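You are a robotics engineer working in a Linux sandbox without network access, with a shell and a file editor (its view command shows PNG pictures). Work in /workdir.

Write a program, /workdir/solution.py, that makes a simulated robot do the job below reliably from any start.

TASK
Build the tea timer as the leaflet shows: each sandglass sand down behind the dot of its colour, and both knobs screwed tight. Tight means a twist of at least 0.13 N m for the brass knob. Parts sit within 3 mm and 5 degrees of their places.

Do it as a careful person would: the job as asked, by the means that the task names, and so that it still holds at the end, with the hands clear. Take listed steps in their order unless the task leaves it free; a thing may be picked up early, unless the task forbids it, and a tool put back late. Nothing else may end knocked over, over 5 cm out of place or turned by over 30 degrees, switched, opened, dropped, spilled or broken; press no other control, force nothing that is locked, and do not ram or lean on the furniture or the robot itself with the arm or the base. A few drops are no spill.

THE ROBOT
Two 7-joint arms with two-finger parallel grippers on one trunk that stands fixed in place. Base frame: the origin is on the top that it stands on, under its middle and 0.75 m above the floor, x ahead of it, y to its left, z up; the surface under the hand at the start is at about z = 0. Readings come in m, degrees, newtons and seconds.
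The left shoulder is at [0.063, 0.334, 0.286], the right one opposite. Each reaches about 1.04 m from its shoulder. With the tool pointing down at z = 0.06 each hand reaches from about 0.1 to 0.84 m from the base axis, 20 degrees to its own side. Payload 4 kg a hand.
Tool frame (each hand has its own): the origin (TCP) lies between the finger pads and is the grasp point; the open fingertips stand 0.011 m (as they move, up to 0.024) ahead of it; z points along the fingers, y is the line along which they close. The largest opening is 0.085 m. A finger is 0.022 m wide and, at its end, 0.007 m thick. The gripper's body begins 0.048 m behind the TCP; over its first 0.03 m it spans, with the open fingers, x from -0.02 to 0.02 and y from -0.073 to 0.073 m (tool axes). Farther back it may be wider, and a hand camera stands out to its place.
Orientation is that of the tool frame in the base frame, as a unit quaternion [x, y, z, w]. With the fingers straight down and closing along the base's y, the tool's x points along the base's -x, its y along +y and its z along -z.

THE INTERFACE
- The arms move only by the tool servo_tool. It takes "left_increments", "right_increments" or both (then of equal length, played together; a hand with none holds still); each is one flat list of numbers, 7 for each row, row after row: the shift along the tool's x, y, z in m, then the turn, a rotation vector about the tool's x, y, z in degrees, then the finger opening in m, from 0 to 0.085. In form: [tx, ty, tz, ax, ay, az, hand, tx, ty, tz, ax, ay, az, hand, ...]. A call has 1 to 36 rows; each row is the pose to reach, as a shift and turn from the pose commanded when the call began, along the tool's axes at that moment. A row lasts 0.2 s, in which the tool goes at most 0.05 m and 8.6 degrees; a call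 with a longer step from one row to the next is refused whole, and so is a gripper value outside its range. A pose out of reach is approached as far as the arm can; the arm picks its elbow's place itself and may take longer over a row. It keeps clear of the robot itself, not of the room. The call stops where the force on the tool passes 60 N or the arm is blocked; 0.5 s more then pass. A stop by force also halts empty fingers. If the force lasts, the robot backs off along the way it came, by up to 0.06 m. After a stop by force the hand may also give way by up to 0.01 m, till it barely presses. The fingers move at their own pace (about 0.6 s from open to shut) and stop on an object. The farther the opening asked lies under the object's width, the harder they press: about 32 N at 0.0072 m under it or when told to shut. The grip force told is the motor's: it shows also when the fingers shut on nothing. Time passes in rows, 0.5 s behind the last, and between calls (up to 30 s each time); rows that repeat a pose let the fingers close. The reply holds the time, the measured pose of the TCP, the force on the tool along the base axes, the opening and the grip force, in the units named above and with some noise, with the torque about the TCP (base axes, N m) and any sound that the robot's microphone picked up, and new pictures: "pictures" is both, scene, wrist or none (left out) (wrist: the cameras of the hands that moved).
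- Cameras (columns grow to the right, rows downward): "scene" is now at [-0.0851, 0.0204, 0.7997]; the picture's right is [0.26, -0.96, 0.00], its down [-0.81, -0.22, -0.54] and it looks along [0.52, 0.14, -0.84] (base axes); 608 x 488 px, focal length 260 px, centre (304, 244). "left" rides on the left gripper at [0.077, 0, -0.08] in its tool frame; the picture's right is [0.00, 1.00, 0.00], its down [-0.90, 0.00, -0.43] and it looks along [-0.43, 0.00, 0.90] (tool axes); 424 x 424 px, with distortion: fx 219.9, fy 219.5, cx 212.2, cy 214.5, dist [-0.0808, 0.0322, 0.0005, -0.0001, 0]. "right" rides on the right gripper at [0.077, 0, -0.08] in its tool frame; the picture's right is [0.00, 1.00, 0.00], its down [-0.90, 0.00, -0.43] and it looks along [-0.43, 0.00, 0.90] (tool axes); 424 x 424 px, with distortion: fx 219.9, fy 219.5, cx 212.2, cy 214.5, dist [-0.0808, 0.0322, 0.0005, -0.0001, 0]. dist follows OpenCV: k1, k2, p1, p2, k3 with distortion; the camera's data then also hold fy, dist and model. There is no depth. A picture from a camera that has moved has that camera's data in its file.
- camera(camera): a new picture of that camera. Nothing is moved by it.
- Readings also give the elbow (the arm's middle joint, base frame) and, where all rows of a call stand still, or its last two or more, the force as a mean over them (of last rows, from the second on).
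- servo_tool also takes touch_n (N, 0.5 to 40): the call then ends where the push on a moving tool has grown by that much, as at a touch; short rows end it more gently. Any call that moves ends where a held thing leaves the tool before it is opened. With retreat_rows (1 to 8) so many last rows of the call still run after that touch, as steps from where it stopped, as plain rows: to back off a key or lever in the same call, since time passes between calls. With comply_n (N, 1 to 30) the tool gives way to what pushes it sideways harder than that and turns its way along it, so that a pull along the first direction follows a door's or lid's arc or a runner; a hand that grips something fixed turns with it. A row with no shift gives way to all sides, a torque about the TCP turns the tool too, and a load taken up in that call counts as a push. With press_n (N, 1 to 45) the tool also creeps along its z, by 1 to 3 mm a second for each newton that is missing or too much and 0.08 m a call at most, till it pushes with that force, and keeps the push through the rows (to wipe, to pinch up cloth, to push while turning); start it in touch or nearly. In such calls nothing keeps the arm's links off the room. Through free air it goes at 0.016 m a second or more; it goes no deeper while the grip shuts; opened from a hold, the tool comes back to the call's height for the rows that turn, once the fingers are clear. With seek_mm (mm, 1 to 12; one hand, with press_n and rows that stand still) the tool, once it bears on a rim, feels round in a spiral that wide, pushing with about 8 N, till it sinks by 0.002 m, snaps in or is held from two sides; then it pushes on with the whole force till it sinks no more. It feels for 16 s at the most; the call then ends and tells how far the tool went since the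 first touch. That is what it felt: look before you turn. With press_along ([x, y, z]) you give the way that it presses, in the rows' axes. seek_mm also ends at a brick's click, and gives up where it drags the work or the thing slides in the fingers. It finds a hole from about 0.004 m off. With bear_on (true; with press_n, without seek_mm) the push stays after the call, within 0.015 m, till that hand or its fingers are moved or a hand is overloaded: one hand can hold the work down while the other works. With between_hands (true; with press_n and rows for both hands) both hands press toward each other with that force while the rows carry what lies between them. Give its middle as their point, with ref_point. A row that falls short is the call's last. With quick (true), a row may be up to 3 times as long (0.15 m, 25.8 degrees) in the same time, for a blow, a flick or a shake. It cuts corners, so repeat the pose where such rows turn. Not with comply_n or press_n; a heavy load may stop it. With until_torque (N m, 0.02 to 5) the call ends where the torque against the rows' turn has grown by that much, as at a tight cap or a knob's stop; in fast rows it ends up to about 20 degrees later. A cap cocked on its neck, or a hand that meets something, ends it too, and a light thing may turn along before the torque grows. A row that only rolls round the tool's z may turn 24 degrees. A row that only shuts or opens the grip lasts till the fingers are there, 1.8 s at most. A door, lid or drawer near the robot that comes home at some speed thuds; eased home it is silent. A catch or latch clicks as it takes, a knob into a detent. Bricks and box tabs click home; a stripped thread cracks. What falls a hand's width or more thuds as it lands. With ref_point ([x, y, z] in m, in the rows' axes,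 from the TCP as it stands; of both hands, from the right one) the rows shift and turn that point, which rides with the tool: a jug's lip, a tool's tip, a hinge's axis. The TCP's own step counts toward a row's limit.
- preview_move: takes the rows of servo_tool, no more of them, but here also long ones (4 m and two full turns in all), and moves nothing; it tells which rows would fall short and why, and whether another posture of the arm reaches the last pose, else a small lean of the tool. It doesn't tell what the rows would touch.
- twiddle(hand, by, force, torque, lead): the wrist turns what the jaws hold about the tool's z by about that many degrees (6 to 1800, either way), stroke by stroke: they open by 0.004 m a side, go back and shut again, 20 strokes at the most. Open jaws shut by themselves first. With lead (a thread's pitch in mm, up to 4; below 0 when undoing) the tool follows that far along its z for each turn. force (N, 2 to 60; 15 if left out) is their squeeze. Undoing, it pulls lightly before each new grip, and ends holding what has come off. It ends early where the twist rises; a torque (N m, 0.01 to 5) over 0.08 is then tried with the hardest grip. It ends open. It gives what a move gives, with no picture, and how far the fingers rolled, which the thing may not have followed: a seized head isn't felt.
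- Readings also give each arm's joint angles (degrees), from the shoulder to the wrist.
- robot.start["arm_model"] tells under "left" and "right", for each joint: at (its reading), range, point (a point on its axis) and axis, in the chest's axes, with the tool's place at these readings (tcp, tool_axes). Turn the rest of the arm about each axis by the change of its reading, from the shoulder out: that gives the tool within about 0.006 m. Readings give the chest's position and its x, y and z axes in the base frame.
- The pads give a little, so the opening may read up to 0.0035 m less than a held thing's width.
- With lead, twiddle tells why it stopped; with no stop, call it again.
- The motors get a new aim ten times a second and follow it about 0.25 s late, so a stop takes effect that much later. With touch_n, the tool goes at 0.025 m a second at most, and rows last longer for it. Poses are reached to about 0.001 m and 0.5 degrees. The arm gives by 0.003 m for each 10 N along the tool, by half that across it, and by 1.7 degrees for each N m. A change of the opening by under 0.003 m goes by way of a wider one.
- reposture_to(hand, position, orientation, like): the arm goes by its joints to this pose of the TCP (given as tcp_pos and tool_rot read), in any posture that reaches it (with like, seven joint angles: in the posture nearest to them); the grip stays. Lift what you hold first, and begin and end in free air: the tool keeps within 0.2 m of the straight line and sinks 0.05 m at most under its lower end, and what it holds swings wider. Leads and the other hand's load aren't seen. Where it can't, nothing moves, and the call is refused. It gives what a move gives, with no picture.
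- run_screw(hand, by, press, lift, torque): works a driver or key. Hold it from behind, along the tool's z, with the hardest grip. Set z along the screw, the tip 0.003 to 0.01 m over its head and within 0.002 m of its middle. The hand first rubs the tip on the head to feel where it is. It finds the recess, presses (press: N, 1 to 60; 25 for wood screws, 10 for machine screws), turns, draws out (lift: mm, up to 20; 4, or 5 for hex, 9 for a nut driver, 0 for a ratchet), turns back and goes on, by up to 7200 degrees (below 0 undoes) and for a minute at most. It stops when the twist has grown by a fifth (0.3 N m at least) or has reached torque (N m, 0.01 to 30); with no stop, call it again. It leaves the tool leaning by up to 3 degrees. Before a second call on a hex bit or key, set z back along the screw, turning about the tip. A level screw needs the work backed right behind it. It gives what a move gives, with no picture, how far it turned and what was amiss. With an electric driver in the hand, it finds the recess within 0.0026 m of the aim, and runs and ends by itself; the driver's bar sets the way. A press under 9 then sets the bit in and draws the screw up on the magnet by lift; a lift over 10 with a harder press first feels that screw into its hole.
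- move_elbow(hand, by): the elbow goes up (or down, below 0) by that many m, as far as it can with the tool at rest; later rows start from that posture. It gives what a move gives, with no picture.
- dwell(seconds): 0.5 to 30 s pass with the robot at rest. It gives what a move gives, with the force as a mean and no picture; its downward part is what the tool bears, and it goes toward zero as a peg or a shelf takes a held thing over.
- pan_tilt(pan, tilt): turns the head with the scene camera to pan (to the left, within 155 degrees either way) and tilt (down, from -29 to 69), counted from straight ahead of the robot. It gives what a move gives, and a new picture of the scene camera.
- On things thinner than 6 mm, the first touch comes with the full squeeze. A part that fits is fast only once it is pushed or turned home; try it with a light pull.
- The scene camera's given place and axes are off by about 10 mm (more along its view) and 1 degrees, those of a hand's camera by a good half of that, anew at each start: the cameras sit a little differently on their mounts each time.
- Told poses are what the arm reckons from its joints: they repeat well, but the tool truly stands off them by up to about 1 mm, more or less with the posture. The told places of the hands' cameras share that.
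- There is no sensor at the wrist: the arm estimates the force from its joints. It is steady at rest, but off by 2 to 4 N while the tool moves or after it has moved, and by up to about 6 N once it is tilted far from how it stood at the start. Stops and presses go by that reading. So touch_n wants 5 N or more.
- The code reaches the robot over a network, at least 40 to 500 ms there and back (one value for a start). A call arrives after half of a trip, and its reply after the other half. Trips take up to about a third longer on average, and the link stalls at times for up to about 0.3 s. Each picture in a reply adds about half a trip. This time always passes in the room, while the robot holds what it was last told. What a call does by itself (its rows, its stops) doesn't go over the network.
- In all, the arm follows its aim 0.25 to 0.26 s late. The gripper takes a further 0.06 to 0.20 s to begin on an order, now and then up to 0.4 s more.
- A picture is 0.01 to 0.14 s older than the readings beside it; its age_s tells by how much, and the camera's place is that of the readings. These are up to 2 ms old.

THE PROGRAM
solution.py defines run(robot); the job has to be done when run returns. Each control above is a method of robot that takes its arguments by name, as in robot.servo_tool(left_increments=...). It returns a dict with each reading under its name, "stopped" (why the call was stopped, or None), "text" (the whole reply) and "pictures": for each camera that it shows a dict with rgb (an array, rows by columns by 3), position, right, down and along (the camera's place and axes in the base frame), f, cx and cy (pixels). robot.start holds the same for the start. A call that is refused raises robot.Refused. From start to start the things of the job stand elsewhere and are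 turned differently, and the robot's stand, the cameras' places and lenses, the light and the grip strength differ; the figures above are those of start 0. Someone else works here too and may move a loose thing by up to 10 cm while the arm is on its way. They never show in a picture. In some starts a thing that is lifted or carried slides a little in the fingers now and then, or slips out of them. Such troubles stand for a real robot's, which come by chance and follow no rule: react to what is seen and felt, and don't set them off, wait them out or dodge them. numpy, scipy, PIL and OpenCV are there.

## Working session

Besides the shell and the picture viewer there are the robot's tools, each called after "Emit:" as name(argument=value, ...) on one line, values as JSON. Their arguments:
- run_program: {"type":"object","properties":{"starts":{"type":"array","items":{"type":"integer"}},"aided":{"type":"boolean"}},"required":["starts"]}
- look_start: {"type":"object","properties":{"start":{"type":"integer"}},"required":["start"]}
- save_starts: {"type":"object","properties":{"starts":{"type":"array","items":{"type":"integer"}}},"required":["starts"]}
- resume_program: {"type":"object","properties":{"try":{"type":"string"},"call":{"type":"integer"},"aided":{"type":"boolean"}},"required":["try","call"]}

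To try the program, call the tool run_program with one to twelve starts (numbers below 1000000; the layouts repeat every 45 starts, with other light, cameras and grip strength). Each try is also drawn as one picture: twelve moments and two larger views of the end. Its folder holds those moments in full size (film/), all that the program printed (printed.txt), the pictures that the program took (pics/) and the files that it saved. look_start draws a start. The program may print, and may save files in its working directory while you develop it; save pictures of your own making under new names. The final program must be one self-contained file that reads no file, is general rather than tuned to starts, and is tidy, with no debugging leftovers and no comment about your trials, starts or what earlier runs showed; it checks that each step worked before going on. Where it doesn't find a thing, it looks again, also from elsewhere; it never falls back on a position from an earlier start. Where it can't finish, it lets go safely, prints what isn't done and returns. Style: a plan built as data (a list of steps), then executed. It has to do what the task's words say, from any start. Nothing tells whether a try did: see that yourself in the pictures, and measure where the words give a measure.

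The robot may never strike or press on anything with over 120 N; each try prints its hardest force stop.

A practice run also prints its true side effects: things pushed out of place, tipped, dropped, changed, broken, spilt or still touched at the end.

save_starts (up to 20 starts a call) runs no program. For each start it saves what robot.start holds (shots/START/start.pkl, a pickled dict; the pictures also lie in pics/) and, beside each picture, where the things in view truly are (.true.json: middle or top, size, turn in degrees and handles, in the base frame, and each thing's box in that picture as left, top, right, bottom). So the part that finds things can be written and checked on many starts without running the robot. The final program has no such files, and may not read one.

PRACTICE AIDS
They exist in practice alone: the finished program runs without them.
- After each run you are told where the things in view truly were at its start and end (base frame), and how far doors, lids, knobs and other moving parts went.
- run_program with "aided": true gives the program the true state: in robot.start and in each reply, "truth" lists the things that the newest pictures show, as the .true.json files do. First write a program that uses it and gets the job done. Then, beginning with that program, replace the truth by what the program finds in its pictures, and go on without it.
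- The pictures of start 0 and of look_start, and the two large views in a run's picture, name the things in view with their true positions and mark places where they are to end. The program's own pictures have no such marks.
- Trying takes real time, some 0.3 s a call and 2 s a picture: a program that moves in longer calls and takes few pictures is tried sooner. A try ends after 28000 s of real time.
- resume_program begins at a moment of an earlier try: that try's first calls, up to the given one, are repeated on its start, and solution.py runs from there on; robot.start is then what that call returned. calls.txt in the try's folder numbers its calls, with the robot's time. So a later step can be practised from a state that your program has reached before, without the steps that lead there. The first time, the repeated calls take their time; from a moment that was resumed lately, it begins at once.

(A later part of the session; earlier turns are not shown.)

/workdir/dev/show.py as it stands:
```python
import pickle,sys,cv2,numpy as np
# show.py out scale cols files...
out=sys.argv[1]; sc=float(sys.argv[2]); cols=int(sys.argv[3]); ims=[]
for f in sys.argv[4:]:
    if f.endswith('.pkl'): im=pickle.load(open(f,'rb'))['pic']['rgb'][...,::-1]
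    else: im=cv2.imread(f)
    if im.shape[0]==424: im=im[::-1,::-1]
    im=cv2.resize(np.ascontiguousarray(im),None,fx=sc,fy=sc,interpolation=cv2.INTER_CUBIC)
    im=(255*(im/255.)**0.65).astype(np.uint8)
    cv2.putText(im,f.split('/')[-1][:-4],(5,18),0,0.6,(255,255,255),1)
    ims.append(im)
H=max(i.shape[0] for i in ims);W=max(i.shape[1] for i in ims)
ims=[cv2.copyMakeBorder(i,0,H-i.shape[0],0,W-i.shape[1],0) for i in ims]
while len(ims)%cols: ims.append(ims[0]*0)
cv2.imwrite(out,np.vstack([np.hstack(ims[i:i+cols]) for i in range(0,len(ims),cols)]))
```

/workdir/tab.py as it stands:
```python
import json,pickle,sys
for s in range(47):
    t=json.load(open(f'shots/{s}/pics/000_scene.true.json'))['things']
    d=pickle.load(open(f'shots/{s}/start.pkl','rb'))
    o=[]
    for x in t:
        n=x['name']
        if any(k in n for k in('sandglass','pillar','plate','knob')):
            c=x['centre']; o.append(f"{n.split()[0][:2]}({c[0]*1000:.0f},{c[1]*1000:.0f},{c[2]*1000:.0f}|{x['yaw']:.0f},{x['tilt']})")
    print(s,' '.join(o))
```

View /workdir/v/a.png

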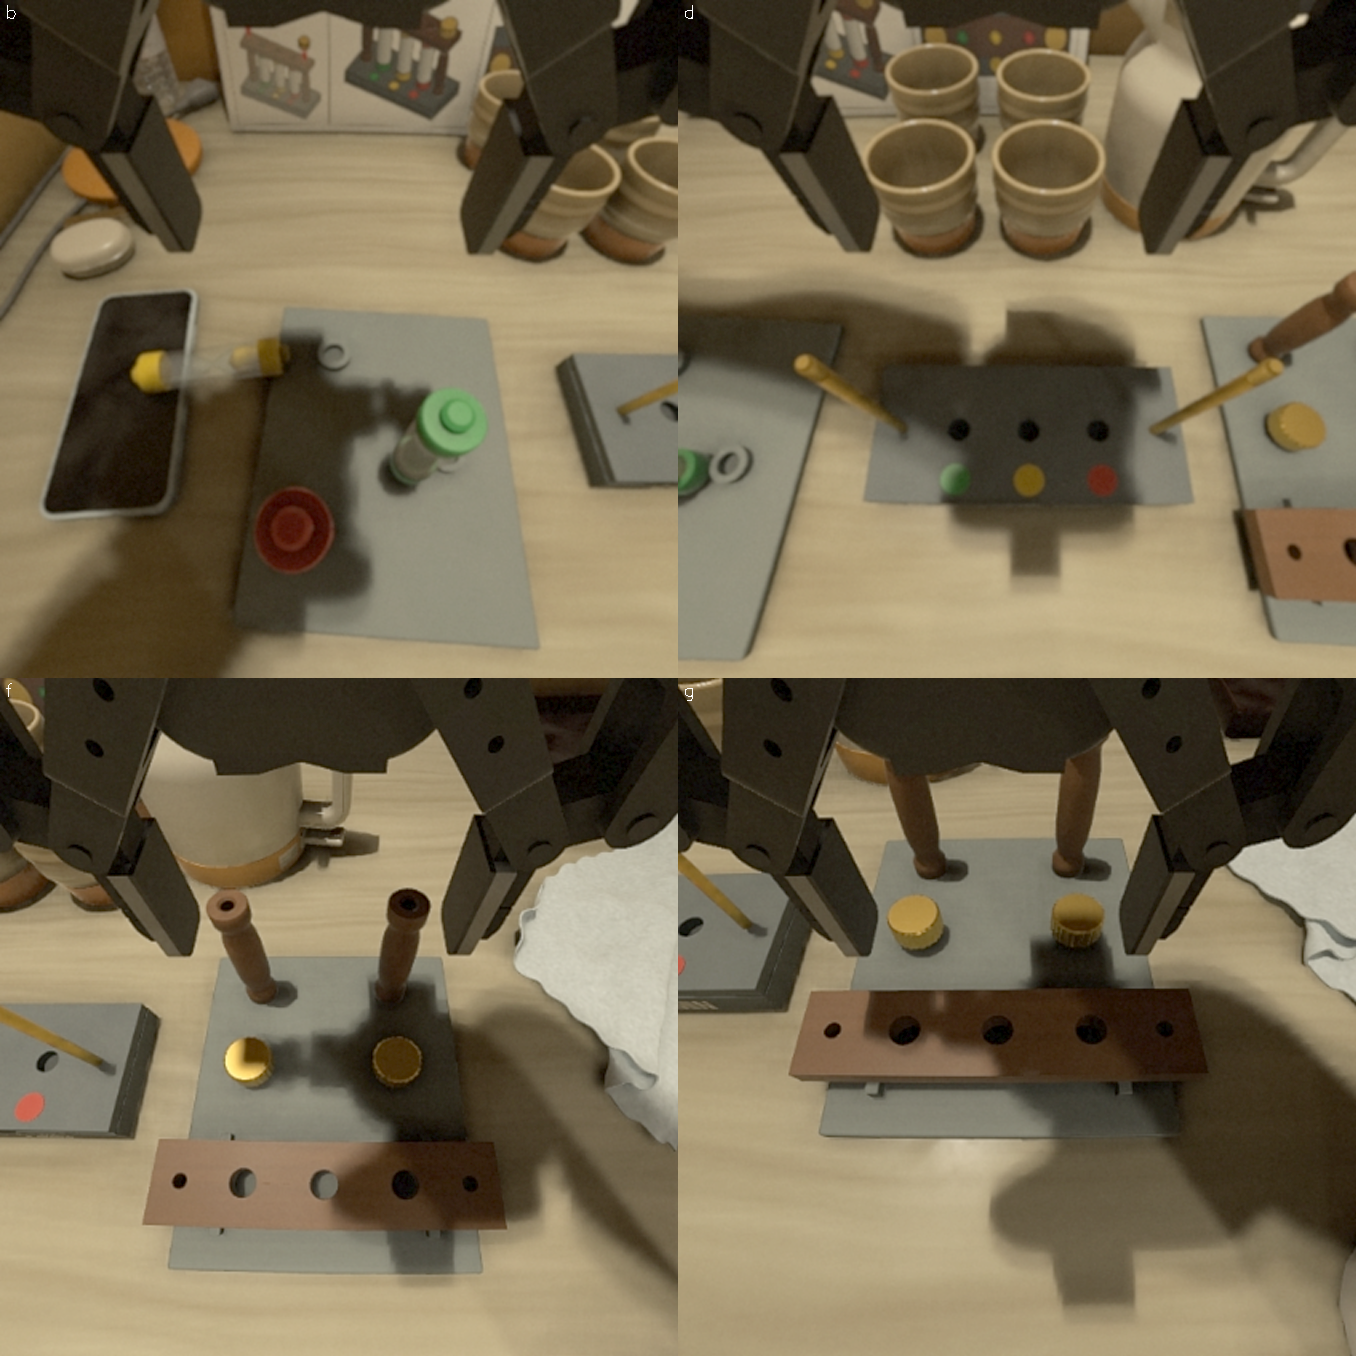

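View /workdir/v/b.png

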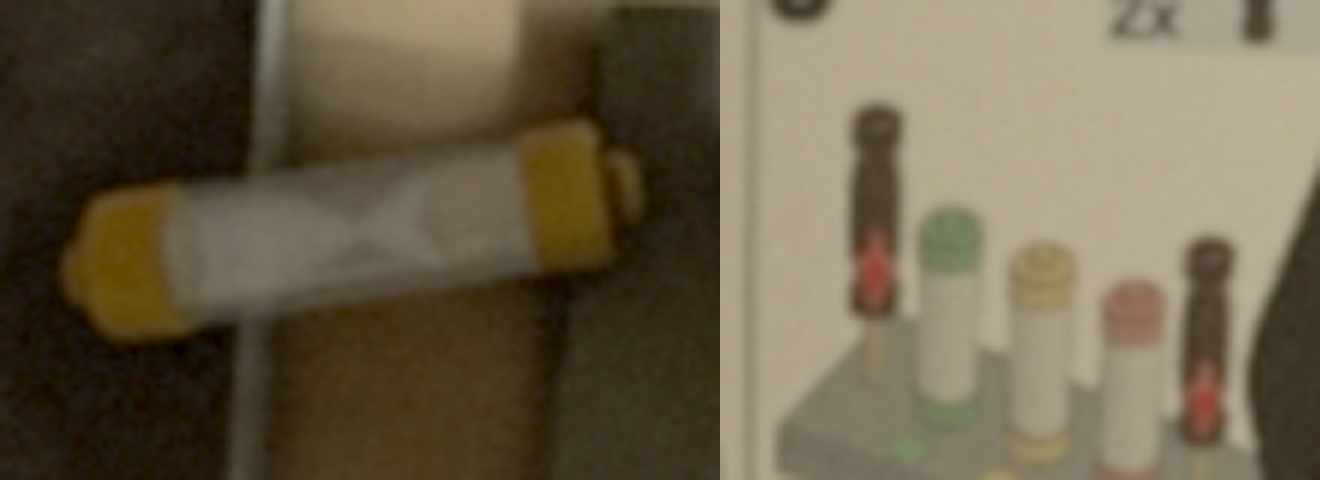

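```bash
cd /workdir; python3 - <<'E'
import json,pickle,numpy as np
for s in range(45):
    t=json.load(open(f'shots/{s}/pics/000_scene.true.json'))['things']
    d=pickle.load(open(f'shots/{s}/start.pkl','rb'))
    o=[]
    for x in t:
        n=x['name']
        if n in('electric kettle','tea timer leaflet','slate timer foot','water bottle','lipstick','mobile phone'):
            c=x['centre']; o.append(f"{n.split()[-1][:4]}({c[0]*1000:.0f},{c[1]*1000:.0f}|{x['yaw']:.0f})")
    print(s,np.round(d['left_tcp_pos'],2),np.round(d['left_joint angles']).astype(int),np.round(d['right_tcp_pos'],2),' '.join(sorted(o)))
import cv2
ims=[pickle.load(open(f'shots/{s}/start.pkl','rb'))['pictures']['scene']['rgb'][...,::-1] for s in (44,39,8,22)]
cv2.imwrite('v/a.png',(255*(np.vstack([np.hstack(ims[:2]),np.hstack(ims[2:])])/255.)**0.65).astype(np.uint8))
E
```

```text
0 [0.51 0.36 0.27] [  37   32   67   88  -30   79 -148] [ 0.37 -0.06  0.25] bott(650,523|-52) kett(461,-90|-99) leaf(632,205|-90)
1 [0.52 0.43 0.3 ] [  26   32   66   80  -29   86 -141] [ 0.46 -0.04  0.25] kett(511,-90|-99)
2 [0.48 0.26 0.32] [-29  26 -58  85  22  82 150] [ 0.42 -0.18  0.32] kett(511,-140|-99) leaf(682,155|-90)
3 [0.52 0.41 0.3 ] [  28   31   63   81  -27   84 -146] [ 0.38 -0.01  0.33] bott(650,523|-52) kett(461,-90|-99) leaf(632,205|-90)
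4 [0.41 0.45 0.35] [  42   16   80   92  -16   85 -140] [ 0.38 -0.    0.32] foot(295,100|-90) kett(511,-40|-99)
5 [0.53 0.24 0.27] [-16  31 -45  81  22  77 150] [ 0.42 -0.19  0.33] kett(511,-140|-99) leaf(682,155|-90)
6 [0.43 0.4  0.35] [  35   11   56   90   -9   84 -158] [ 0.38 -0.02  0.28] foot(245,100|-90) kett(461,-40|-99)
7 [0.41 0.21 0.35] [ -5  10 -29  89   5  82 156] [ 0.43 -0.16  0.29] kett(461,-140|-99) leaf(632,155|-90)
8 [0.41 0.41 0.28] [  45   16   73  104  -16   71 -147] [0.38 0.01 0.25] foot(295,100|-90) kett(511,-40|-99)
9 [0.36 0.09 0.35] [ 24  11 -17  87   3  83 139] [ 0.47 -0.27  0.26] kett(511,-190|-99)
10 [0.51 0.28 0.3 ] [-29  32 -60  80  28  83 149] [ 0.44 -0.15  0.32] kett(511,-140|-99) leaf(682,155|-90)
11 [0.42 0.18 0.34] [ -5  14 -35  87   8  81 149] [ 0.53 -0.24  0.26] kett(461,-140|-99) leaf(632,155|-90)
12 [0.5  0.2  0.29] [-14  29 -49  81  22  80 145] [ 0.52 -0.15  0.26] kett(461,-140|-99) leaf(632,155|-90)
13 [0.36 0.1  0.35] [ 20  10 -20  88   4  83 139] [ 0.52 -0.26  0.27] kett(511,-190|-99)
14 [0.42 0.19 0.33] [-25  21 -66  88  20  83 138] [ 0.43 -0.16  0.31] kett(511,-140|-99) leaf(682,155|-90)
15 [0.43 0.16 0.3 ] [-12  21 -50  90  16  77 140] [ 0.44 -0.14  0.33] kett(511,-140|-99) leaf(682,155|-90)
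16 [0.56 0.35 0.26] [  22   32   42   80  -21   77 -159] [ 0.44 -0.15  0.36] bott(700,473|-52) leaf(682,155|-90) lips(475,453|-74)
17 [0.54 0.04 0.3 ] [ 18  39 -27  56  17  88 139] [ 0.51 -0.36  0.25] kett(461,-240|-99) leaf(632,55|-90)
18 [0.42 0.35 0.29] [-59  29 -84  99  30  79 150] [ 0.45 -0.07  0.29] kett(511,-90|-99) phon(313,429|-84)
19 [0.46 0.29 0.33] [-40  26 -70  86  24  85 150] [ 0.44 -0.12  0.26] foot(295,0|-90) kett(511,-140|-99)
20 [0.49 0.55 0.27] [  -3   28   39   83  -18   76 -137] [0.38 0.01 0.28] bott(650,573|-52) kett(461,-40|-99) lips(425,553|-74)
21 [0.42 0.2  0.31] [ -7  13 -34  93   7  76 152] [ 0.52 -0.25  0.25] kett(511,-140|-99)
22 [0.46 0.29 0.28] [-16  17 -29  94   9  71 165] [ 0.44 -0.14  0.3 ] kett(461,-140|-99) leaf(635,158|-90)
23 [0.39 0.25 0.33] [-109  -42  -68   97  -39   99 -140] [ 0.44 -0.12  0.31] kett(461,-140|-99) leaf(632,155|-90)
24 [0.47 0.54 0.27] [  -2   24   37   87  -15   74 -139] [0.38 0.02 0.31] lips(475,553|-74)
25 [0.54 0.02 0.32] [ 25  39 -18  50  12  93 141] [ 0.38 -0.26  0.35] kett(511,-240|-99) leaf(682,55|-90)
26 [0.46 0.29 0.27] [-25  20 -41  95  14  70 161] [ 0.43 -0.15  0.35] kett(511,-140|-99) leaf(682,155|-90) lips(475,453|-74) phon(313,379|-84)
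27 [0.43 0.17 0.34] [  3  14 -26  86   6  81 151] [ 0.43 -0.17  0.33] kett(511,-140|-99) leaf(682,155|-90)
28 [0.43 0.17 0.32] [  1  15 -28  90   7  77 150] [ 0.44 -0.14  0.3 ] kett(511,-140|-99) leaf(682,155|-90)
29 [0.43 0.16 0.35] [-10  19 -48  82  14  86 142] [ 0.44 -0.15  0.33] kett(511,-140|-99) leaf(682,155|-90)
30 [0.47 0.42 0.25] [  29   25   60   97  -22   71 -144] [ 0.37 -0.02  0.3 ] kett(511,-40|-99) lips(475,553|-74)
31 [0.42 0.2  0.28] [ -6  14 -32  97   8  71 152] [ 0.42 -0.18  0.36] kett(511,-140|-99) leaf(682,155|-90)
32 [0.43 0.34 0.25] [-53  28 -75 102  29  72 150] [ 0.38 -0.02  0.26] foot(245,50|-90) kett(461,-90|-99) leaf(632,205|-90)
33 [0.41 0.21 0.29] [-22  16 -53  98  14  73 146] [ 0.5  -0.2   0.25] kett(461,-140|-99) leaf(635,155|-90)
34 [0.46 0.3  0.26] [-43  35 -78  97  35  77 139] [ 0.45 -0.11  0.33] kett(511,-90|-99) leaf(682,205|-90)
35 [0.45 0.3  0.26] [-44  34 -77  97  34  77 140] [ 0.36 -0.09  0.35] leaf(684,206|-90) phon(313,429|-84)
36 [0.5  0.2  0.29] [-16  31 -54  81  25  80 142] [ 0.36 -0.1   0.35] kett(511,-140|-99) leaf(682,155|-90)
37 [0.45 0.11 0.32] [  8  22 -32  80  12  81 140] [ 0.45 -0.3   0.32] kett(461,-190|-99) leaf(632,105|-90)
38 [0.43 0.15 0.35] [ -3  18 -40  82  11  84 144] [ 0.5  -0.22  0.27] kett(511,-140|-99) leaf(682,155|-90)
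39 [0.54 0.08 0.28] [ 12  36 -30  65  18  83 140] [ 0.43 -0.33  0.25] kett(511,-240|-99) leaf(682,55|-90)
40 [0.42 0.19 0.27] [ -8  17 -39  97  11  70 147] [ 0.51 -0.32  0.28] kett(461,-190|-99) leaf(632,105|-90)
41 [0.48 0.26 0.29] [-31  29 -64  88  26  79 145] [ 0.44 -0.12  0.34] kett(511,-140|-99) leaf(682,155|-90)
42 [0.43 0.15 0.35] [ -1  17 -36  82  10  84 145] [ 0.46 -0.28  0.32] kett(511,-190|-99) leaf(682,105|-90)
43 [0.45 0.08 0.29] [ 15  24 -26  81  10  77 139] [ 0.41 -0.2   0.35] kett(511,-190|-99) leaf(682,105|-90)
44 [0.38 0.03 0.27] [ 40  20  -5  90   2  71 135] [ 0.5  -0.45  0.31] foot(245,-100|-90) leaf(632,55|-90)
```

View /workdir/v/a.png

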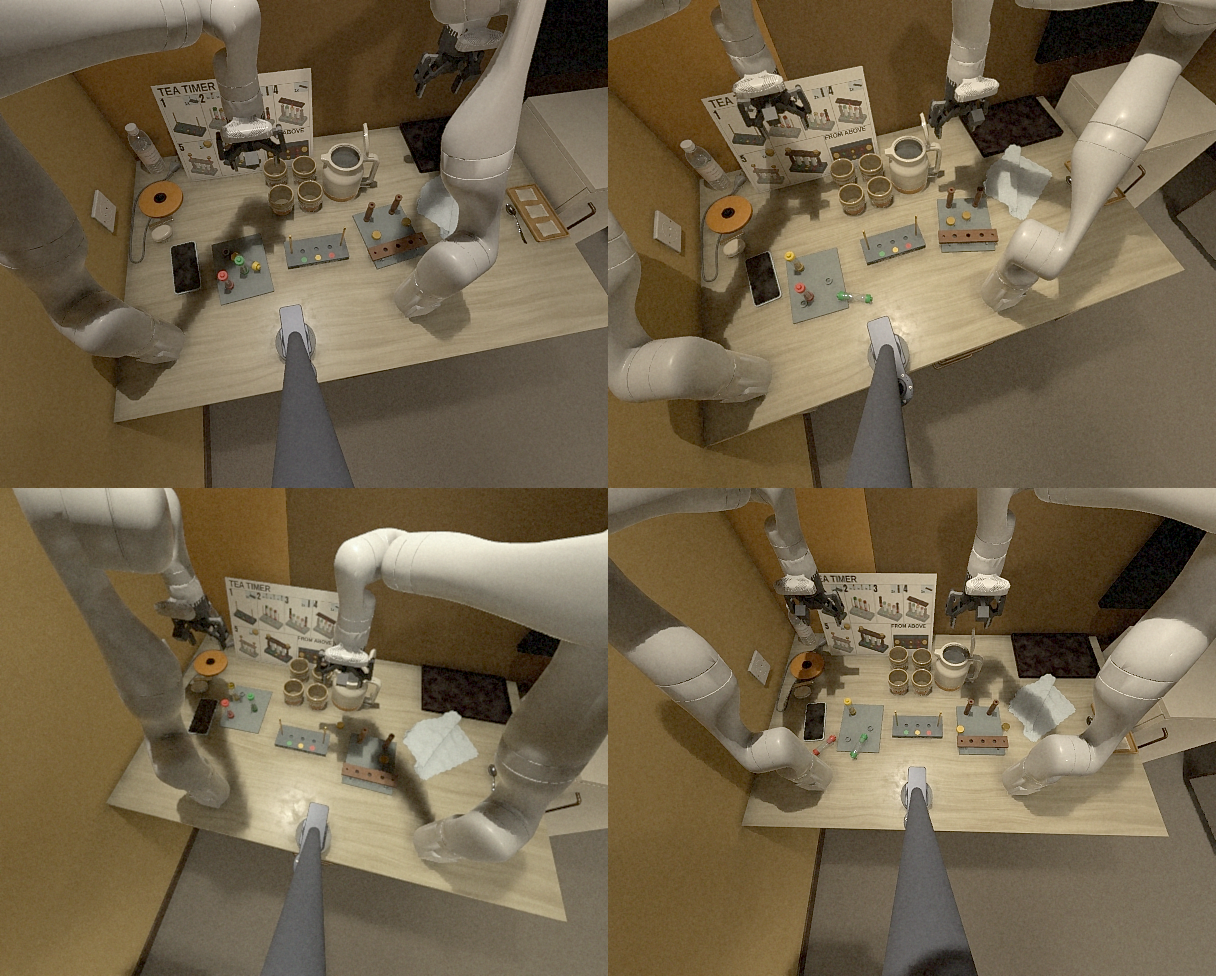

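```bash
cd /workdir
cat > dev/kin.py <<'E'
import numpy as np
from scipy.spatial.transform import Rotation
def turn(axis,deg):
    return Rotation.from_rotvec(np.multiply.outer(np.radians(deg),np.asarray(axis,float))).as_matrix()
class Chain:
    def __init__(s,m,chest):
        s.at=np.array(m['at']); s.lim=np.array(m['range']); s.pt=np.array(m['point'])+chest; s.ax=np.array(m['axis']); s.ax/=np.linalg.norm(s.ax,axis=1)[:,None]
        s.tcp=np.array(m['tcp'])+chest; s.R=Rotation.from_matrix(np.array(m['tool_axes']).T).as_matrix()
    def fk(s,q):
        R=np.eye(3);t=np.zeros(3);P=[];A=[]
        for i in range(7):
            P.append(R@s.pt[i]+t);A.append(R@s.ax[i])
            r=turn(s.ax[i],q[i]-s.at[i]); t=R@(s.pt[i]-r@s.pt[i])+t; R=R@r
        return np.array(P),np.array(A),R@s.tcp+t,R@s.R
E
python3 - <<'E'
import sys;sys.path.insert(0,'dev')
from kin import *
import pickle
np.set_printoptions(precision=4,suppress=True)
for st in (0,23):
  d=pickle.load(open(f'shots/{st}/start.pkl','rb'))
  for h in('left','right'):
    c=Chain(d['arm_model'][h],np.array(d['chest position']))
    P,A,p,R=c.fk(np.zeros(7)); print(h);print(np.hstack([P,A]));print(p,R.ravel())
E
grep -E "left_(joint|elbow|tcp)" runs/005_start0/printed.txt; ls -l --time-style=full-iso runs/005_start0/{solution.py,film.png,leaf0.pkl,g.pkl}
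```

```text
left
[[ 0.0599  0.3299  0.1575  0.      0.     -1.    ]
 [ 0.0599  0.3353  0.2858  0.0001  1.      0.    ]
 [ 0.0599  0.3417  0.4962  0.0001  0.      1.    ]
 [ 0.0598  0.3353  0.7066  0.0001  1.     -0.    ]
 [ 0.0598  0.329   0.915  -0.      0.      1.    ]
 [ 0.0598  0.3288  1.021   0.0001  1.     -0.    ]
 [ 0.0598  0.3286  1.1885 -0.0001  0.      1.    ]]
[0.0598 0.3286 1.3305] [-1.     -0.0001 -0.0001  0.0001 -1.      0.     -0.0001  0.      1.    ]
right
[[ 0.0599 -0.3301  0.1575  0.      0.      1.    ]
 [ 0.0599 -0.3355  0.2858  0.      1.      0.    ]
 [ 0.0599 -0.3419  0.4962 -0.     -0.     -1.    ]
 [ 0.0598 -0.3355  0.7066 -0.      1.     -0.    ]
 [ 0.0598 -0.3291  0.9151  0.     -0.     -1.    ]
 [ 0.0598 -0.3289  1.021   0.      1.     -0.    ]
 [ 0.0598 -0.3287  1.1885 -0.0001 -0.0001 -1.    ]]
[ 0.0599 -0.3287  1.3305] [-1.     -0.0001  0.0001  0.0001 -1.      0.0001  0.0001  0.0001  1.    ]
left
[[ 0.0599  0.3299  0.1573  0.      0.     -1.    ]
 [ 0.0599  0.3353  0.2856 -0.      1.      0.    ]
 [ 0.0599  0.3416  0.496  -0.0001 -0.0001  1.    ]
 [ 0.0599  0.3353  0.7064 -0.      1.      0.    ]
 [ 0.0598  0.3289  0.9147 -0.0002 -0.0001  1.    ]
 [ 0.0598  0.3287  1.0206 -0.      1.      0.0001]
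 [ 0.0598  0.3285  1.188  -0.0003 -0.0001  1.    ]]
[0.0598 0.3285 1.3301] [-1.     -0.     -0.0003  0.     -1.     -0.0001 -0.0003 -0.0001  1.    ]
right
[[ 0.0599 -0.3301  0.1573  0.      0.      1.    ]
 [ 0.0599 -0.3355  0.2856  0.      1.      0.    ]
 [ 0.0599 -0.3418  0.496   0.     -0.     -1.    ]
 [ 0.0598 -0.3355  0.7064 -0.      1.     -0.    ]
 [ 0.0597 -0.3291  0.9148  0.0001 -0.     -1.    ]
 [ 0.0598 -0.3289  1.0207 -0.0001  1.      0.    ]
 [ 0.0598 -0.3287  1.1881  0.0001  0.     -1.    ]]
[ 0.0599 -0.3287  1.3302] [-1.     -0.     -0.0001  0.     -1.     -0.     -0.0001 -0.      1.    ]
left_tcp_pos: [0.4002, 0.2053, 0.2703]
left_joint angles: [132.8, 30.9, 126.6, 137.7, -41.8, 25.8, -158.8]
left_elbow: [-0.078, 0.1581, 0.6441]
left_tcp_pos: [0.4904, 0.3296, 0.2998]
left_joint angles: [128.3, 8.6, 139.7, 128.1, -33.5, 22.0, -142.7]
left_elbow: [0.032, 0.2671, 0.7009]
left_tcp_pos: [0.4902, 0.1991, 0.2992]
left_joint angles: [109.7, 26.6, 108.8, 124.1, -43.3, 29.2, -156.6]
left_elbow: [0.0079, 0.1429, 0.659]
left_tcp_pos: [0.4899, 0.0801, 0.3009]
left_joint angles: [106.7, 47.5, 106.5, 113.2, -55.3, 46.8, -164.7]
left_elbow: [-0.0169, 0.025, 0.5661]
left_tcp_pos: [0.491, 0.3312, 0.2013]
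left_joint angles: [64.0, 21.5, 82.7, 140.7, -103.9, 28.7, -75.0]
left_elbow: [0.14, 0.1909, 0.675]
left_tcp_pos: [0.4897, 0.1995, 0.1991]
left_joint angles: [83.3, 21.6, 69.4, 135.2, -104.3, 6.4, -100.0]
left_elbow: [0.0879, 0.1722, 0.675]
left_tcp_pos: [0.4903, 0.1002, 0.2199]
left_joint angles: [71.0, 17.3, 32.6, 122.6, -125.1, -20.3, -90.6]
left_elbow: [0.108, 0.2111, 0.687]
dict_keys(['stopped', 'text', 'time_s', 'left_tcp_pos', 'left_tool_rot', 'left_ft_force', 'left_wrist_torque', 'left_opening', 'left_grip_force', 'left_joint angles', 'left_elbow', 'right_tcp_pos', 'right_tool_rot', 'right_ft_force', 'right_wrist_torque', 'right_opening', 'right_grip_force', 'right_joint angles', 'right_elbow', 'chest position', 'chest axes', 'head pan, tilt', 'hardest press of base, trunk or arm so far', 'stops so far', 'truth', 'pictures'])
-rw-r--r-- 1 agent agent 1037797 1970-01-01 00:00:00.000000000 +0000 runs/005_start0/film.png
-rw-r--r-- 1 agent agent  542371 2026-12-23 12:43:38.950167733 +0000 runs/005_start0/g.pkl
-rw-r--r-- 1 agent agent  542444 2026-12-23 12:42:27.536707495 +0000 runs/005_start0/leaf0.pkl
-rw-r--r-- 1 agent agent    2449 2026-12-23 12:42:16.811267883 +0000 runs/005_start0/solution.py
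```

```bash
cd /workdir; cat > dev/base.py <<'E'
import numpy as np, cv2, pickle, time
from scipy.spatial.transform import Rotation as Rot
np.set_printoptions(precision=4,suppress=True,linewidth=200)
DOWN = np.array([[-1.,0,0],[0,1,0],[0,0,-1]])
def rz(a): return Rot.from_euler('z',a,degrees=True).as_matrix()
def ry(a): return Rot.from_euler('y',a,degrees=True).as_matrix()
def rx(a): return Rot.from_euler('x',a,degrees=True).as_matrix()
def wrap(a): return (a+180)%360-180
def planar(h,p,R,sw=0):
    S=np.array([0.06,0.33 if h=='left' else -0.33,0.2858]);a,b=0.4208,0.3144
    W=p-0.3095*R[:,2]; d=W-S; L=np.linalg.norm(d); n=d/L
    up=np.array([0,0,1.])-n*n[2]; up/=np.linalg.norm(up); up=Rot.from_rotvec(n*np.radians(sw)).apply(up)
    c=(a*a+L*L-b*b)/(2*L); E=S+c*n+np.sqrt(max(a*a-c*c,1e-6))*up
    u=(E-S)/a; f=(W-E)/b; out=[]
    for s in(1,-1):
        q1=np.degrees(np.arctan2(s*u[1],s*u[0])); q2=s*np.degrees(np.arccos(u[2])); M=rz(q1)@ry(q2); g=M.T@f
        q3=np.degrees(np.arctan2(g[1],g[0])); q4=np.degrees(np.arccos(np.clip(g[2],-1,1))); M=(M@rz(q3)@ry(q4)).T@R@rz(180)
        for t in(1,-1):
            q6=t*np.degrees(np.arccos(M[2,2])); q5=np.degrees(np.arctan2(t*M[1,2],t*M[0,2])); q7=np.degrees(np.arctan2(t*M[2,1],-t*M[2,0]))
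            sg=np.array([-1,1,1,1,1,1,1]) if h=='left' else np.array([1,1,-1,1,-1,1,-1])
            out.append(np.array([q1,q2,q3,q4,q5,q6,q7])*sg)
    return min(out,key=lambda q:abs(q[2])+abs(q[4]))
class H:
    def __init__(s,robot):
        s.r=robot; s.last=robot.start; s.n=0
        s.open={'left':0.085,'right':0.085}; s.t=time.time()
    def pose(s,h):
        return np.array(s.last[h+'_tcp_pos']),Rot.from_quat(s.last[h+'_tool_rot']).as_matrix()
    def say(s,h,tag=''):
        l=s.last; print(f"{tag:8s} t={l['time_s']:.1f} real={time.time()-s.t:.0f} {h} p={l[h+'_tcp_pos']} q={l[h+'_joint angles']} e={l[h+'_elbow']} F={l[h+'_ft_force']} o={l[h+'_opening']} g={l[h+'_grip_force']}",l['stopped'] or '')
    def jump(s,h,p,R,sw=0,like=None):
        p=np.array(p,float); q=planar(h,p,R,sw) if like is None else np.array(like)
        try: s.last=s.r.reposture_to(hand=h,position=[float(x) for x in p],orientation=[float(x) for x in Rot.from_matrix(R).as_quat()],like=[float(x) for x in q])
        except s.r.Refused as e: print('REFUSED',p,q,e); return False
        print('   like',np.round(q)); s.say(h,'jump'); return True
    def move(s,h,p,R=None,op=None,step=0.04,hold=1,**kw):
        p=np.array(p,float)
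        for _ in range(5):
            p0,R0=s.pose(h)
            if R is None: R=R0
            if op is not None: s.open[h]=op
            d=R0.T@(p-p0); w=Rot.from_matrix(R0.T@R).as_rotvec(degrees=True)
            n=int(max(1,np.ceil(np.linalg.norm(d)/step),np.ceil(np.linalg.norm(w)/8)))
            rows=[[*(d*i/n),*(w*i/n),s.open[h]] for i in range(1,n+1)]
            more=len(rows)>36-hold
            rows=rows[:36-hold]; rows+= [rows[-1]]*hold
            s.last=s.r.servo_tool(**{h+'_increments':[float(x) for r in rows for x in r]},**kw)
            s.say(h,'move')
            if not more or s.last['stopped']: break
        return s.last
    def snap(s,h,name):
        r=s.r.camera(camera=h); pic=r['pictures'][h]; s.last=r
        pickle.dump({'pic':pic,'hand':h,'pose':s.pose(h) if h!='scene' else None,'reply':{k:v for k,v in r.items() if k!='pictures'},'truth':r.get('truth')},open(f'{name}.pkl','wb'))
        return pic
E
cat dev/base.py > solution.py; cat >> solution.py <<'E'
def run(robot):
    h=H(robot)
    h.jump('right',[0.36,-0.3,0.3],rz(-30)@DOWN); print(h.last['text'])
    h.jump('left',[0.33,0.15,0.3],rz(10)@DOWN)
    h.move('left',[0.33,0.15,0.2]);h.move('left',[0.33,0.15,0.3]);h.move('left',[0.33,0.15,0.3],hold=15)
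    h.move('left',[0.33,0.15,0.2],rz(-80)@DOWN);h.move('left',[0.3,0.0,0.2]);h.snap('left','a')
    tr={t['name']:t for t in h.last['truth']}
    print([t['name'] for t in h.last['truth']])
    y0={44:-0.1}.get(0,-0.1 if robot.start['left_tcp_pos'][1]<0.1 else 0.05)
    F=np.array([0.245,y0,0])
    for i,yaw in enumerate((-60,-20,20,60,100,140)):
        h.move('left',F+rz(yaw)@[0.02,0,0.165],rz(yaw)@DOWN); h.snap('left',f'foot{i}')
    for i,yaw in enumerate((-80,-45)):
        h.move('left',F+rz(yaw)@[-0.1,0,0.2],rz(yaw)@DOWN)
        h.move('left',F+rz(yaw)@[-0.08,0,0.16],rz(yaw)@ry(-25)@DOWN); h.snap('left',f'side{i}')
    h.move('left',[0.3,0.12,0.27],rz(-90)@ry(-45)@DOWN)
    h.jump('right',[0.3,-0.05,0.22],rz(0)@DOWN)
    h.move('right',[0.3,-0.05,0.22],op=0.085);h.snap('left','grip0')
    h.move('right',[0.3,-0.05,0.22],rz(-90)@DOWN);h.snap('left','grip1')
    h.move('right',[0.3,-0.05,0.22],op=0.024,hold=4);h.snap('left','grip2');h.snap('right','own24')
    h.move('right',[0.3,-0.05,0.22],op=0.045,hold=4);h.snap('left','grip3');h.snap('right','own45')
E
```

```text
(no output)
```

Emit:
run_program(starts=[44,0], aided=true)

```text
start 44: the program crashed; ended at 29 s after 8 calls; force stops 0; side effects: none; picture: runs/006_start44/film.png
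truly, at the start (base frame, m): red sandglass middle [0.181, 0.155, 0.057], turned -85.0 degrees; green sandglass middle [0.216, 0.111, 0.056], turned 109.0 degrees; yellow sandglass middle [0.241, 0.104, 0.025], turned -2.0 degrees; turned pillar middle [0.324, -0.274, 0.05], turned -82.0 degrees; turned pillar middle [0.335, -0.359, 0.05], turned -82.0 degrees; walnut top plate middle [0.213, -0.336, 0.022], turned -82.0 degrees; brass knob middle [0.259, -0.285, 0.018], turned -85.0 degrees; brass knob middle [0.288, -0.387, 0.018], turned -16.0 degrees; kettle lid middle [0.456, -0.272, 0.207], turned to 80.0 degrees (shut 0.0, open 80.0); kettle lid button middle [0.452, -0.295, 0.148], slid to -0.0 (shut 0.0, open 0.003); stoneware cup middle [0.419, -0.025, 0.035], turned 44.0 degrees; stoneware cup middle [0.418, -0.113, 0.035], turned 111.0 degrees; stoneware cup middle [0.527, -0.021, 0.035], turned -90.0 degrees; tea timer leaflet middle [0.632, 0.055, 0.147], turned -90.0 degrees; stoneware cup middle [0.518, -0.113, 0.035], turned -23.0 degrees; slate timer foot middle [0.245, -0.1, 0.065], turned -90.0 degrees
truly, at the end (base frame, m): red sandglass middle [0.181, 0.155, 0.057], turned -85.0 degrees; green sandglass middle [0.216, 0.111, 0.056], turned 109.0 degrees; yellow sandglass middle [0.241, 0.104, 0.025], turned -2.0 degrees; turned pillar middle [0.324, -0.274, 0.05], turned -82.0 degrees; turned pillar middle [0.335, -0.359, 0.05], turned -82.0 degrees; walnut top plate middle [0.213, -0.336, 0.022], turned -82.0 degrees; brass knob middle [0.259, -0.285, 0.018], turned -85.0 degrees; brass knob middle [0.288, -0.387, 0.018], turned -16.0 degrees; kettle lid middle [0.456, -0.272, 0.207], turned to 80.0 degrees (shut 0.0, open 80.0);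 kettle lid button middle [0.452, -0.295, 0.148], slid to -0.0 (shut 0.0, open 0.003); stoneware cup middle [0.419, -0.025, 0.035], turned 44.0 degrees; slate timer foot middle [0.245, -0.1, 0.065], turned -90.0 degrees; stoneware cup middle [0.418, -0.113, 0.035], turned 111.0 degrees; sandglass board middle [0.235, 0.12, 0.008], turned -85.0 degrees; electric kettle middle [0.461, -0.24, 0.074], turned -99.0 degrees; stoneware cup middle [0.527, -0.021, 0.035], turned -90.0 degrees
truly, parts that move: kettle lid turns from 0 (shut) to 80 (open) degrees: 80 at the start, 80 to 80 on the way, 80 at the end; kettle lid button slides from 0 (shut) to 3 (open) mm: -0 at the start, -0 to -0 on the way, -0 at the end; kettle switch turns from 0 (shut) to 14 (open) degrees: 0 at the start, 0 to 0 on the way, 0 at the end; earbud case lid turns from 0 (shut) to 100 (open) degrees: -0 at the start, -0 to -0 on the way, -0 at the end
2996]
right_tool_rot: [0.259, 0.966, 0.001, 0.002]
right_ft_force: [1.8, 0.4, 1.1]
right_wrist_torque: [-0.12, 0.31, -0.08]
right_opening: 0.0853
right_grip_force: 0.0
right_joint angles: [10.9, 0.0, 5.6, 108.0, -0.1, 71.7, 144.7]
right_elbow: [0.0619, -0.3351, 0.7069]
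chest position: [-0.0, -0.0, 0.2857]
chest axes: [[1.0, 0.0, 0.0], [0.0, 1.0, 0.0], [0.0, 0.0, 1.0]]
head pan, tilt: [-9.8, 64.5]
   like [ 34.   3.  -0. 104.   0.  72. 136.]
jump     t=16.7 real=11 left p=[0.3297, 0.1502, 0.2999] q=[31.6, 3.3, -2.0, 104.6, 0.1, 71.8, 136.2] e=[0.0829, 0.3219, 0.706] F=[-0.1, -2.4, -0.1] o=0.0853 g=0.0 
move     t=18.1 real=12 left p=[0.3299, 0.1502, 0.2003] q=[31.0, 10.2, -2.8, 117.1, 0.7, 52.7, 135.5] e=[0.1259, 0.2971, 0.7001] F=[1.4, 2.4, 1.5] o=0.0853 g=0.0 
move     t=19.5 real=13 left p=[0.3299, 0.1504, 0.2994] q=[30.2, 3.4, -3.5, 104.5, 0.3, 71.9, 136.0] e=[0.084, 0.3218, 0.706] F=[-0.9, 0.6, -1.2] o=0.0853 g=0.1 
move     t=23.6 real=15 left p=[0.33, 0.1503, 0.3004] q=[30.2, 3.4, -3.5, 104.4, 0.3, 72.1, 136.0] e=[0.084, 0.3218, 0.706] F=[-1.3, 0.5, -1.0] o=0.0853 g=0.0 
move     t=27.5 real=18 left p=[0.3295, 0.1363, 0.2296] q=[-18.3, 21.6, -70.0, 111.1, 22.9, 63.0, 173.6] e=[0.199, 0.386, 0.6791] F=[0.7, 1.3, -0.4] o=0.0853 g=0.1 stopped in row 10 (left hand): the arm was blocked (upper arm on something outside); the commanded pose is now the measured one
move     t=29.1 real=19 left p=[0.2994, 0.0003, 0.1997] q=[12.6, 34.6, -63.8, 101.7, 34.0, 65.7, 147.6] e=[0.2898, 0.2881, 0.636] F=[0.6, -0.2, 1.9] o=0.0853 g=0.0 
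Traceback (most recent call last):
  File "solution.py", line 60, in run
    h.move('left',[0.33,0.15,0.2],rz(-80)@DOWN);h.move('left',[0.3,0.0,0.2]);h.snap('left','a')
                                                                             ~~~~~~^^^^^^^^^^^^
  File "solution.py", line 53, in snap
    pickle.dump({'pic':pic,'hand':h,'pose':s.pose(h) if h!='scene' else None,'reply':{k:v for k,v in r.items() if k!='pictures'},'truth':r.get('truth')},open(f'{name}.pkl','wb'))
                                           ~~~~~~^^^
  File "solution.py", line 28, in pose
    return np.array(s.last[h+'_tcp_pos']),Rot.from_quat(s.last[h+'_tool_rot']).as_matrix()
                    ~~~~~~^^^^^^^^^^^^^^
KeyError: 'left_tcp_pos'

start 0: the program crashed; ended at 33 s after 8 calls; force stops 0; side effects: none; picture: runs/006_start0/film.png
truly, at the start (base frame, m): red sandglass middle [0.182, 0.305, 0.057], turned -93.0 degrees; green sandglass middle [0.218, 0.25, 0.056], turned 29.0 degrees; yellow sandglass middle [0.274, 0.371, 0.021], turned 12.0 degrees; turned pillar middle [0.3, -0.113, 0.05], turned -90.0 degrees; turned pillar middle [0.3, -0.198, 0.05], turned -90.0 degrees; walnut top plate middle [0.182, -0.157, 0.022], turned -90.0 degrees; brass knob middle [0.247, -0.113, 0.018], turned 180.0 degrees; brass knob middle [0.247, -0.198, 0.018], turned 180.0 degrees; kettle lid middle [0.456, -0.122, 0.207], turned to 80.0 degrees (shut 0.0, open 80.0); electric kettle middle [0.461, -0.09, 0.074], turned -99.0 degrees; bottle cap middle [0.65, 0.523, 0.174], turned -52.0 degrees; stoneware cup middle [0.419, 0.037, 0.035], turned 111.0 degrees; tea timer leaflet middle [0.632, 0.205, 0.147], turned -90.0 degrees; kettle switch middle [0.451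, -0.151, 0.016], turned to 0.0 degrees (shut 0.0, open 14.0); stoneware cup middle [0.518, 0.037, 0.035], turned -23.0 degrees; water bottle middle [0.65, 0.523, 0.089], turned -52.0 degrees
truly, at the end (base frame, m): red sandglass middle [0.182, 0.305, 0.057], turned -93.0 degrees; green sandglass middle [0.218, 0.25, 0.056], turned 29.0 degrees; yellow sandglass middle [0.274, 0.371, 0.021], turned 12.0 degrees; turned pillar middle [0.3, -0.113, 0.05], turned -90.0 degrees; turned pillar middle [0.3, -0.198, 0.05], turned -90.0 degrees; walnut top plate middle [0.182, -0.157, 0.022], turned -90.0 degrees; brass knob middle [0.247, -0.113, 0.018], turned 180.0 degrees; brass knob middle [0.247, -0.198, 0.018], turned 180.0 degrees; kettle lid middle [0.456, -0.122, 0.207], turned to 80.0 degrees (shut 0.0, open 80.0); slate timer foot middle [0.245, 0.05, 0.065], turned -90.0 degrees; stoneware cup middle [0.419, 0.037, 0.035], turned 111.0 degrees; kettle lid button middle [0.452, -0.145, 0.148], slid to -0.0 (shut 0.0, open 0.003); electric kettle middle [0.461, -0.09, 0.074], turned -99.0 degrees; stoneware cup middle [0.419, 0.125, 0.035], turned 44.0 degrees; pillar board middle [0.235, -0.158, 0.012], turned -90.0 degrees; stoneware cup middle [0.518, 0.037, 0.035], turned -23.0 degrees
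truly, parts that move: kettle lid turns from 0 (shut) to 80 (open) degrees: 80 at the start, 80 to 80 on the way, 80 at the end; kettle switch turns from 0 (shut) to 14 (open) degrees: 0 at the start, 0 to 0 on the way, 0 at the end; earbud case lid turns from 0 (shut) to 100 (open) degrees: -0 at the start, -0 to -0 on the way, -0 at the end; kettle lid button slides from 0 (shut) to 3 (open) mm: -0 at the start, -0 to -0 on the way, -0 at the end
int angles: [37.1, 32.5, 66.8, 88.1, -30.1, 79.4, -147.9]
left_elbow: [0.2501, 0.198, 0.638]
right_tcp_pos: [0.3601, -0.3001, 0.3]
right_tool_rot: [0.259, 0.966, 0.001, 0.001]
right_ft_force: [0.4, 1.3, 0.0]
right_wrist_torque: [-0.03, 0.2, -0.24]
right_opening: 0.0852
right_grip_force: 0.1
right_joint angles: [11.8, 0.1, 6.4, 107.9, -0.1, 71.9, 144.6]
right_elbow: [0.0621, -0.3349, 0.707]
chest position: [-0.0001, -0.0001, 0.2858]
chest axes: [[1.0, -0.0001, 0.0], [0.0001, 1.0, 0.0], [0.0, 0.0, 1.0]]
head pan, tilt: [15.2, 57.4]
   like [ 34.   3.  -0. 104.   0.  72. 136.]
jump     t=17.8 real=11 left p=[0.3295, 0.1502, 0.2996] q=[33.7, 3.5, 0.4, 104.5, -0.2, 72.2, 136.6] e=[0.0841, 0.3199, 0.7059] F=[1.6, -0.2, -1.5] o=0.0852 g=0.1 
move     t=19.5 real=13 left p=[0.3307, 0.15, 0.2007] q=[32.9, 10.3, -0.4, 116.8, -0.1, 53.1, 136.6] e=[0.1259, 0.294, 0.7] F=[-0.1, -1.1, 0.7] o=0.0852 g=0.0 
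move     t=21.3 real=14 left p=[0.33, 0.1499, 0.3] q=[32.2, 3.5, -1.2, 104.3, -0.1, 72.2, 136.5] e=[0.084, 0.321, 0.706] F=[-0.3, 0.1, -2.1] o=0.0852 g=0.0 
move     t=25.5 real=16 left p=[0.33, 0.1499, 0.2998] q=[32.2, 3.6, -1.2, 104.3, -0.1, 72.2, 136.5] e=[0.0849, 0.3209, 0.7058] F=[-0.7, 0.4, -1.9] o=0.0852 g=0.0 
move     t=29.7 real=19 left p=[0.33, 0.1503, 0.2] q=[-23.4, 41.5, -90.9, 115.8, 44.7, 71.4, 175.1] e=[0.307, 0.4501, 0.605] F=[-0.6, -0.4, 0.1] o=0.0852 g=0.3 
move     t=31.6 real=21 left p=[0.2998, -0.0006, 0.1991] q=[7.8, 47.3, -82.6, 101.6, 48.8, 76.9, 158.6] e=[0.364, 0.2999, 0.5761] F=[0.5, 1.3, -1.1] o=0.0852 g=0.0 
Traceback (most recent call last):
  File "solution.py", line 60, in run
    h.move('left',[0.33,0.15,0.2],rz(-80)@DOWN);h.move('left',[0.3,0.0,0.2]);h.snap('left','a')
                                                                             ~~~~~~^^^^^^^^^^^^
  File "solution.py", line 53, in snap
    pickle.dump({'pic':pic,'hand':h,'pose':s.pose(h) if h!='scene' else None,'reply':{k:v for k,v in r.items() if k!='pictures'},'truth':r.get('truth')},open(f'{name}.pkl','wb'))
                                           ~~~~~~^^^
  File "solution.py", line 28, in pose
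    return np.array(s.last[h+'_tcp_pos']),Rot.from_quat(s.last[h+'_tool_rot']).as_matrix()
                    ~~~~~~^^^^^^^^^^^^^^
KeyError: 'left_tcp_pos'
```

```bash
cd /workdir; ls -d runs/*; ls -l --time-style=full-iso runs/*start44/{solution.py,own45.pkl} $(ls -d runs/*start0 | tail -1)/{solution.py,own45.pkl}; cat runs/*start44/printed.txt | cut -c1-220
```

```text
runs/002_start1
runs/005_start0
runs/006_start0
runs/006_start44
-rw-r--r-- 1 agent agent 4707 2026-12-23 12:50:32.695320917 +0000 runs/006_start0/solution.py
-rw-r--r-- 1 agent agent 4707 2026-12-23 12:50:33.156803967 +0000 runs/006_start44/solution.py
   like [  6.   0.  -0. 108.   0.  72. 144.]
jump     t=15.1 real=9 right p=[0.3605, -0.3002, 0.2996] q=[10.9, 0.0, 5.6, 108.0, -0.1, 71.7, 144.7] e=[0.0619, -0.3351, 0.7069] F=[1.8, 0.4, 1.1] o=0.0853 g=0.0 
time_s: 15.1
left_tcp_pos: [0.375, 0.0263, 0.2684]
left_tool_rot: [0.0, 1.0, 0.0, 0.0]
left_ft_force: [-0.1, -0.2, 0.1]
left_wrist_torque: [0.04, 0.0, -0.04]
left_opening: 0.0853
left_grip_force: 0.1
left_joint angles: [40.3, 19.8, -4.8, 89.6, 1.7, 70.6, 134.6]
left_elbow: [0.172, 0.2419, 0.682]
right_tcp_pos: [0.3605, -0.3002, 0.2996]
right_tool_rot: [0.259, 0.966, 0.001, 0.002]
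right_ft_force: [1.8, 0.4, 1.1]
right_wrist_torque: [-0.12, 0.31, -0.08]
right_opening: 0.0853
right_grip_force: 0.0
right_joint angles: [10.9, 0.0, 5.6, 108.0, -0.1, 71.7, 144.7]
right_elbow: [0.0619, -0.3351, 0.7069]
chest position: [-0.0, -0.0, 0.2857]
chest axes: [[1.0, 0.0, 0.0], [0.0, 1.0, 0.0], [0.0, 0.0, 1.0]]
head pan, tilt: [-9.8, 64.5]
   like [ 34.   3.  -0. 104.   0.  72. 136.]
jump     t=16.7 real=11 left p=[0.3297, 0.1502, 0.2999] q=[31.6, 3.3, -2.0, 104.6, 0.1, 71.8, 136.2] e=[0.0829, 0.3219, 0.706] F=[-0.1, -2.4, -0.1] o=0.0853 g=0.0 
move     t=18.1 real=12 left p=[0.3299, 0.1502, 0.2003] q=[31.0, 10.2, -2.8, 117.1, 0.7, 52.7, 135.5] e=[0.1259, 0.2971, 0.7001] F=[1.4, 2.4, 1.5] o=0.0853 g=0.0 
move     t=19.5 real=13 left p=[0.3299, 0.1504, 0.2994] q=[30.2, 3.4, -3.5, 104.5, 0.3, 71.9, 136.0] e=[0.084, 0.3218, 0.706] F=[-0.9, 0.6, -1.2] o=0.0853 g=0.1 
move     t=23.6 real=15 left p=[0.33, 0.1503, 0.3004] q=[30.2, 3.4, -3.5, 104.4, 0.3, 72.1, 136.0] e=[0.084, 0.3218, 0.706] F=[-1.3, 0.5, -1.0] o=0.0853 g=0.0 
move     t=27.5 real=18 left p=[0.3295, 0.1363, 0.2296] q=[-18.3, 21.6, -70.0, 111.1, 22.9, 63.0, 173.6] e=[0.199, 0.386, 0.6791] F=[0.7, 1.3, -0.4] o=0.0853 g=0.1 stopped in row 10 (left hand): the arm was blocked (uppe
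move     t=29.1 real=19 left p=[0.2994, 0.0003, 0.1997] q=[12.6, 34.6, -63.8, 101.7, 34.0, 65.7, 147.6] e=[0.2898, 0.2881, 0.636] F=[0.6, -0.2, 1.9] o=0.0853 g=0.0 
Traceback (most recent call last):
  File "solution.py", line 60, in run
    h.move('left',[0.33,0.15,0.2],rz(-80)@DOWN);h.move('left',[0.3,0.0,0.2]);h.snap('left','a')
                                                                             ~~~~~~^^^^^^^^^^^^
  File "solution.py", line 53, in snap
    pickle.dump({'pic':pic,'hand':h,'pose':s.pose(h) if h!='scene' else None,'reply':{k:v for k,v in r.items() if k!='pictures'},'truth':r.get('truth')},open(f'{name}.pkl','wb'))
                                           ~~~~~~^^^
  File "solution.py", line 28, in pose
    return np.array(s.last[h+'_tcp_pos']),Rot.from_quat(s.last[h+'_tool_rot']).as_matrix()
                    ~~~~~~^^^^^^^^^^^^^^
KeyError: 'left_tcp_pos'ls: cannot access 'runs/*start44/own45.pkl': No such file or directory
ls: cannot access 'runs/006_start0/own45.pkl': No such file or directory
```

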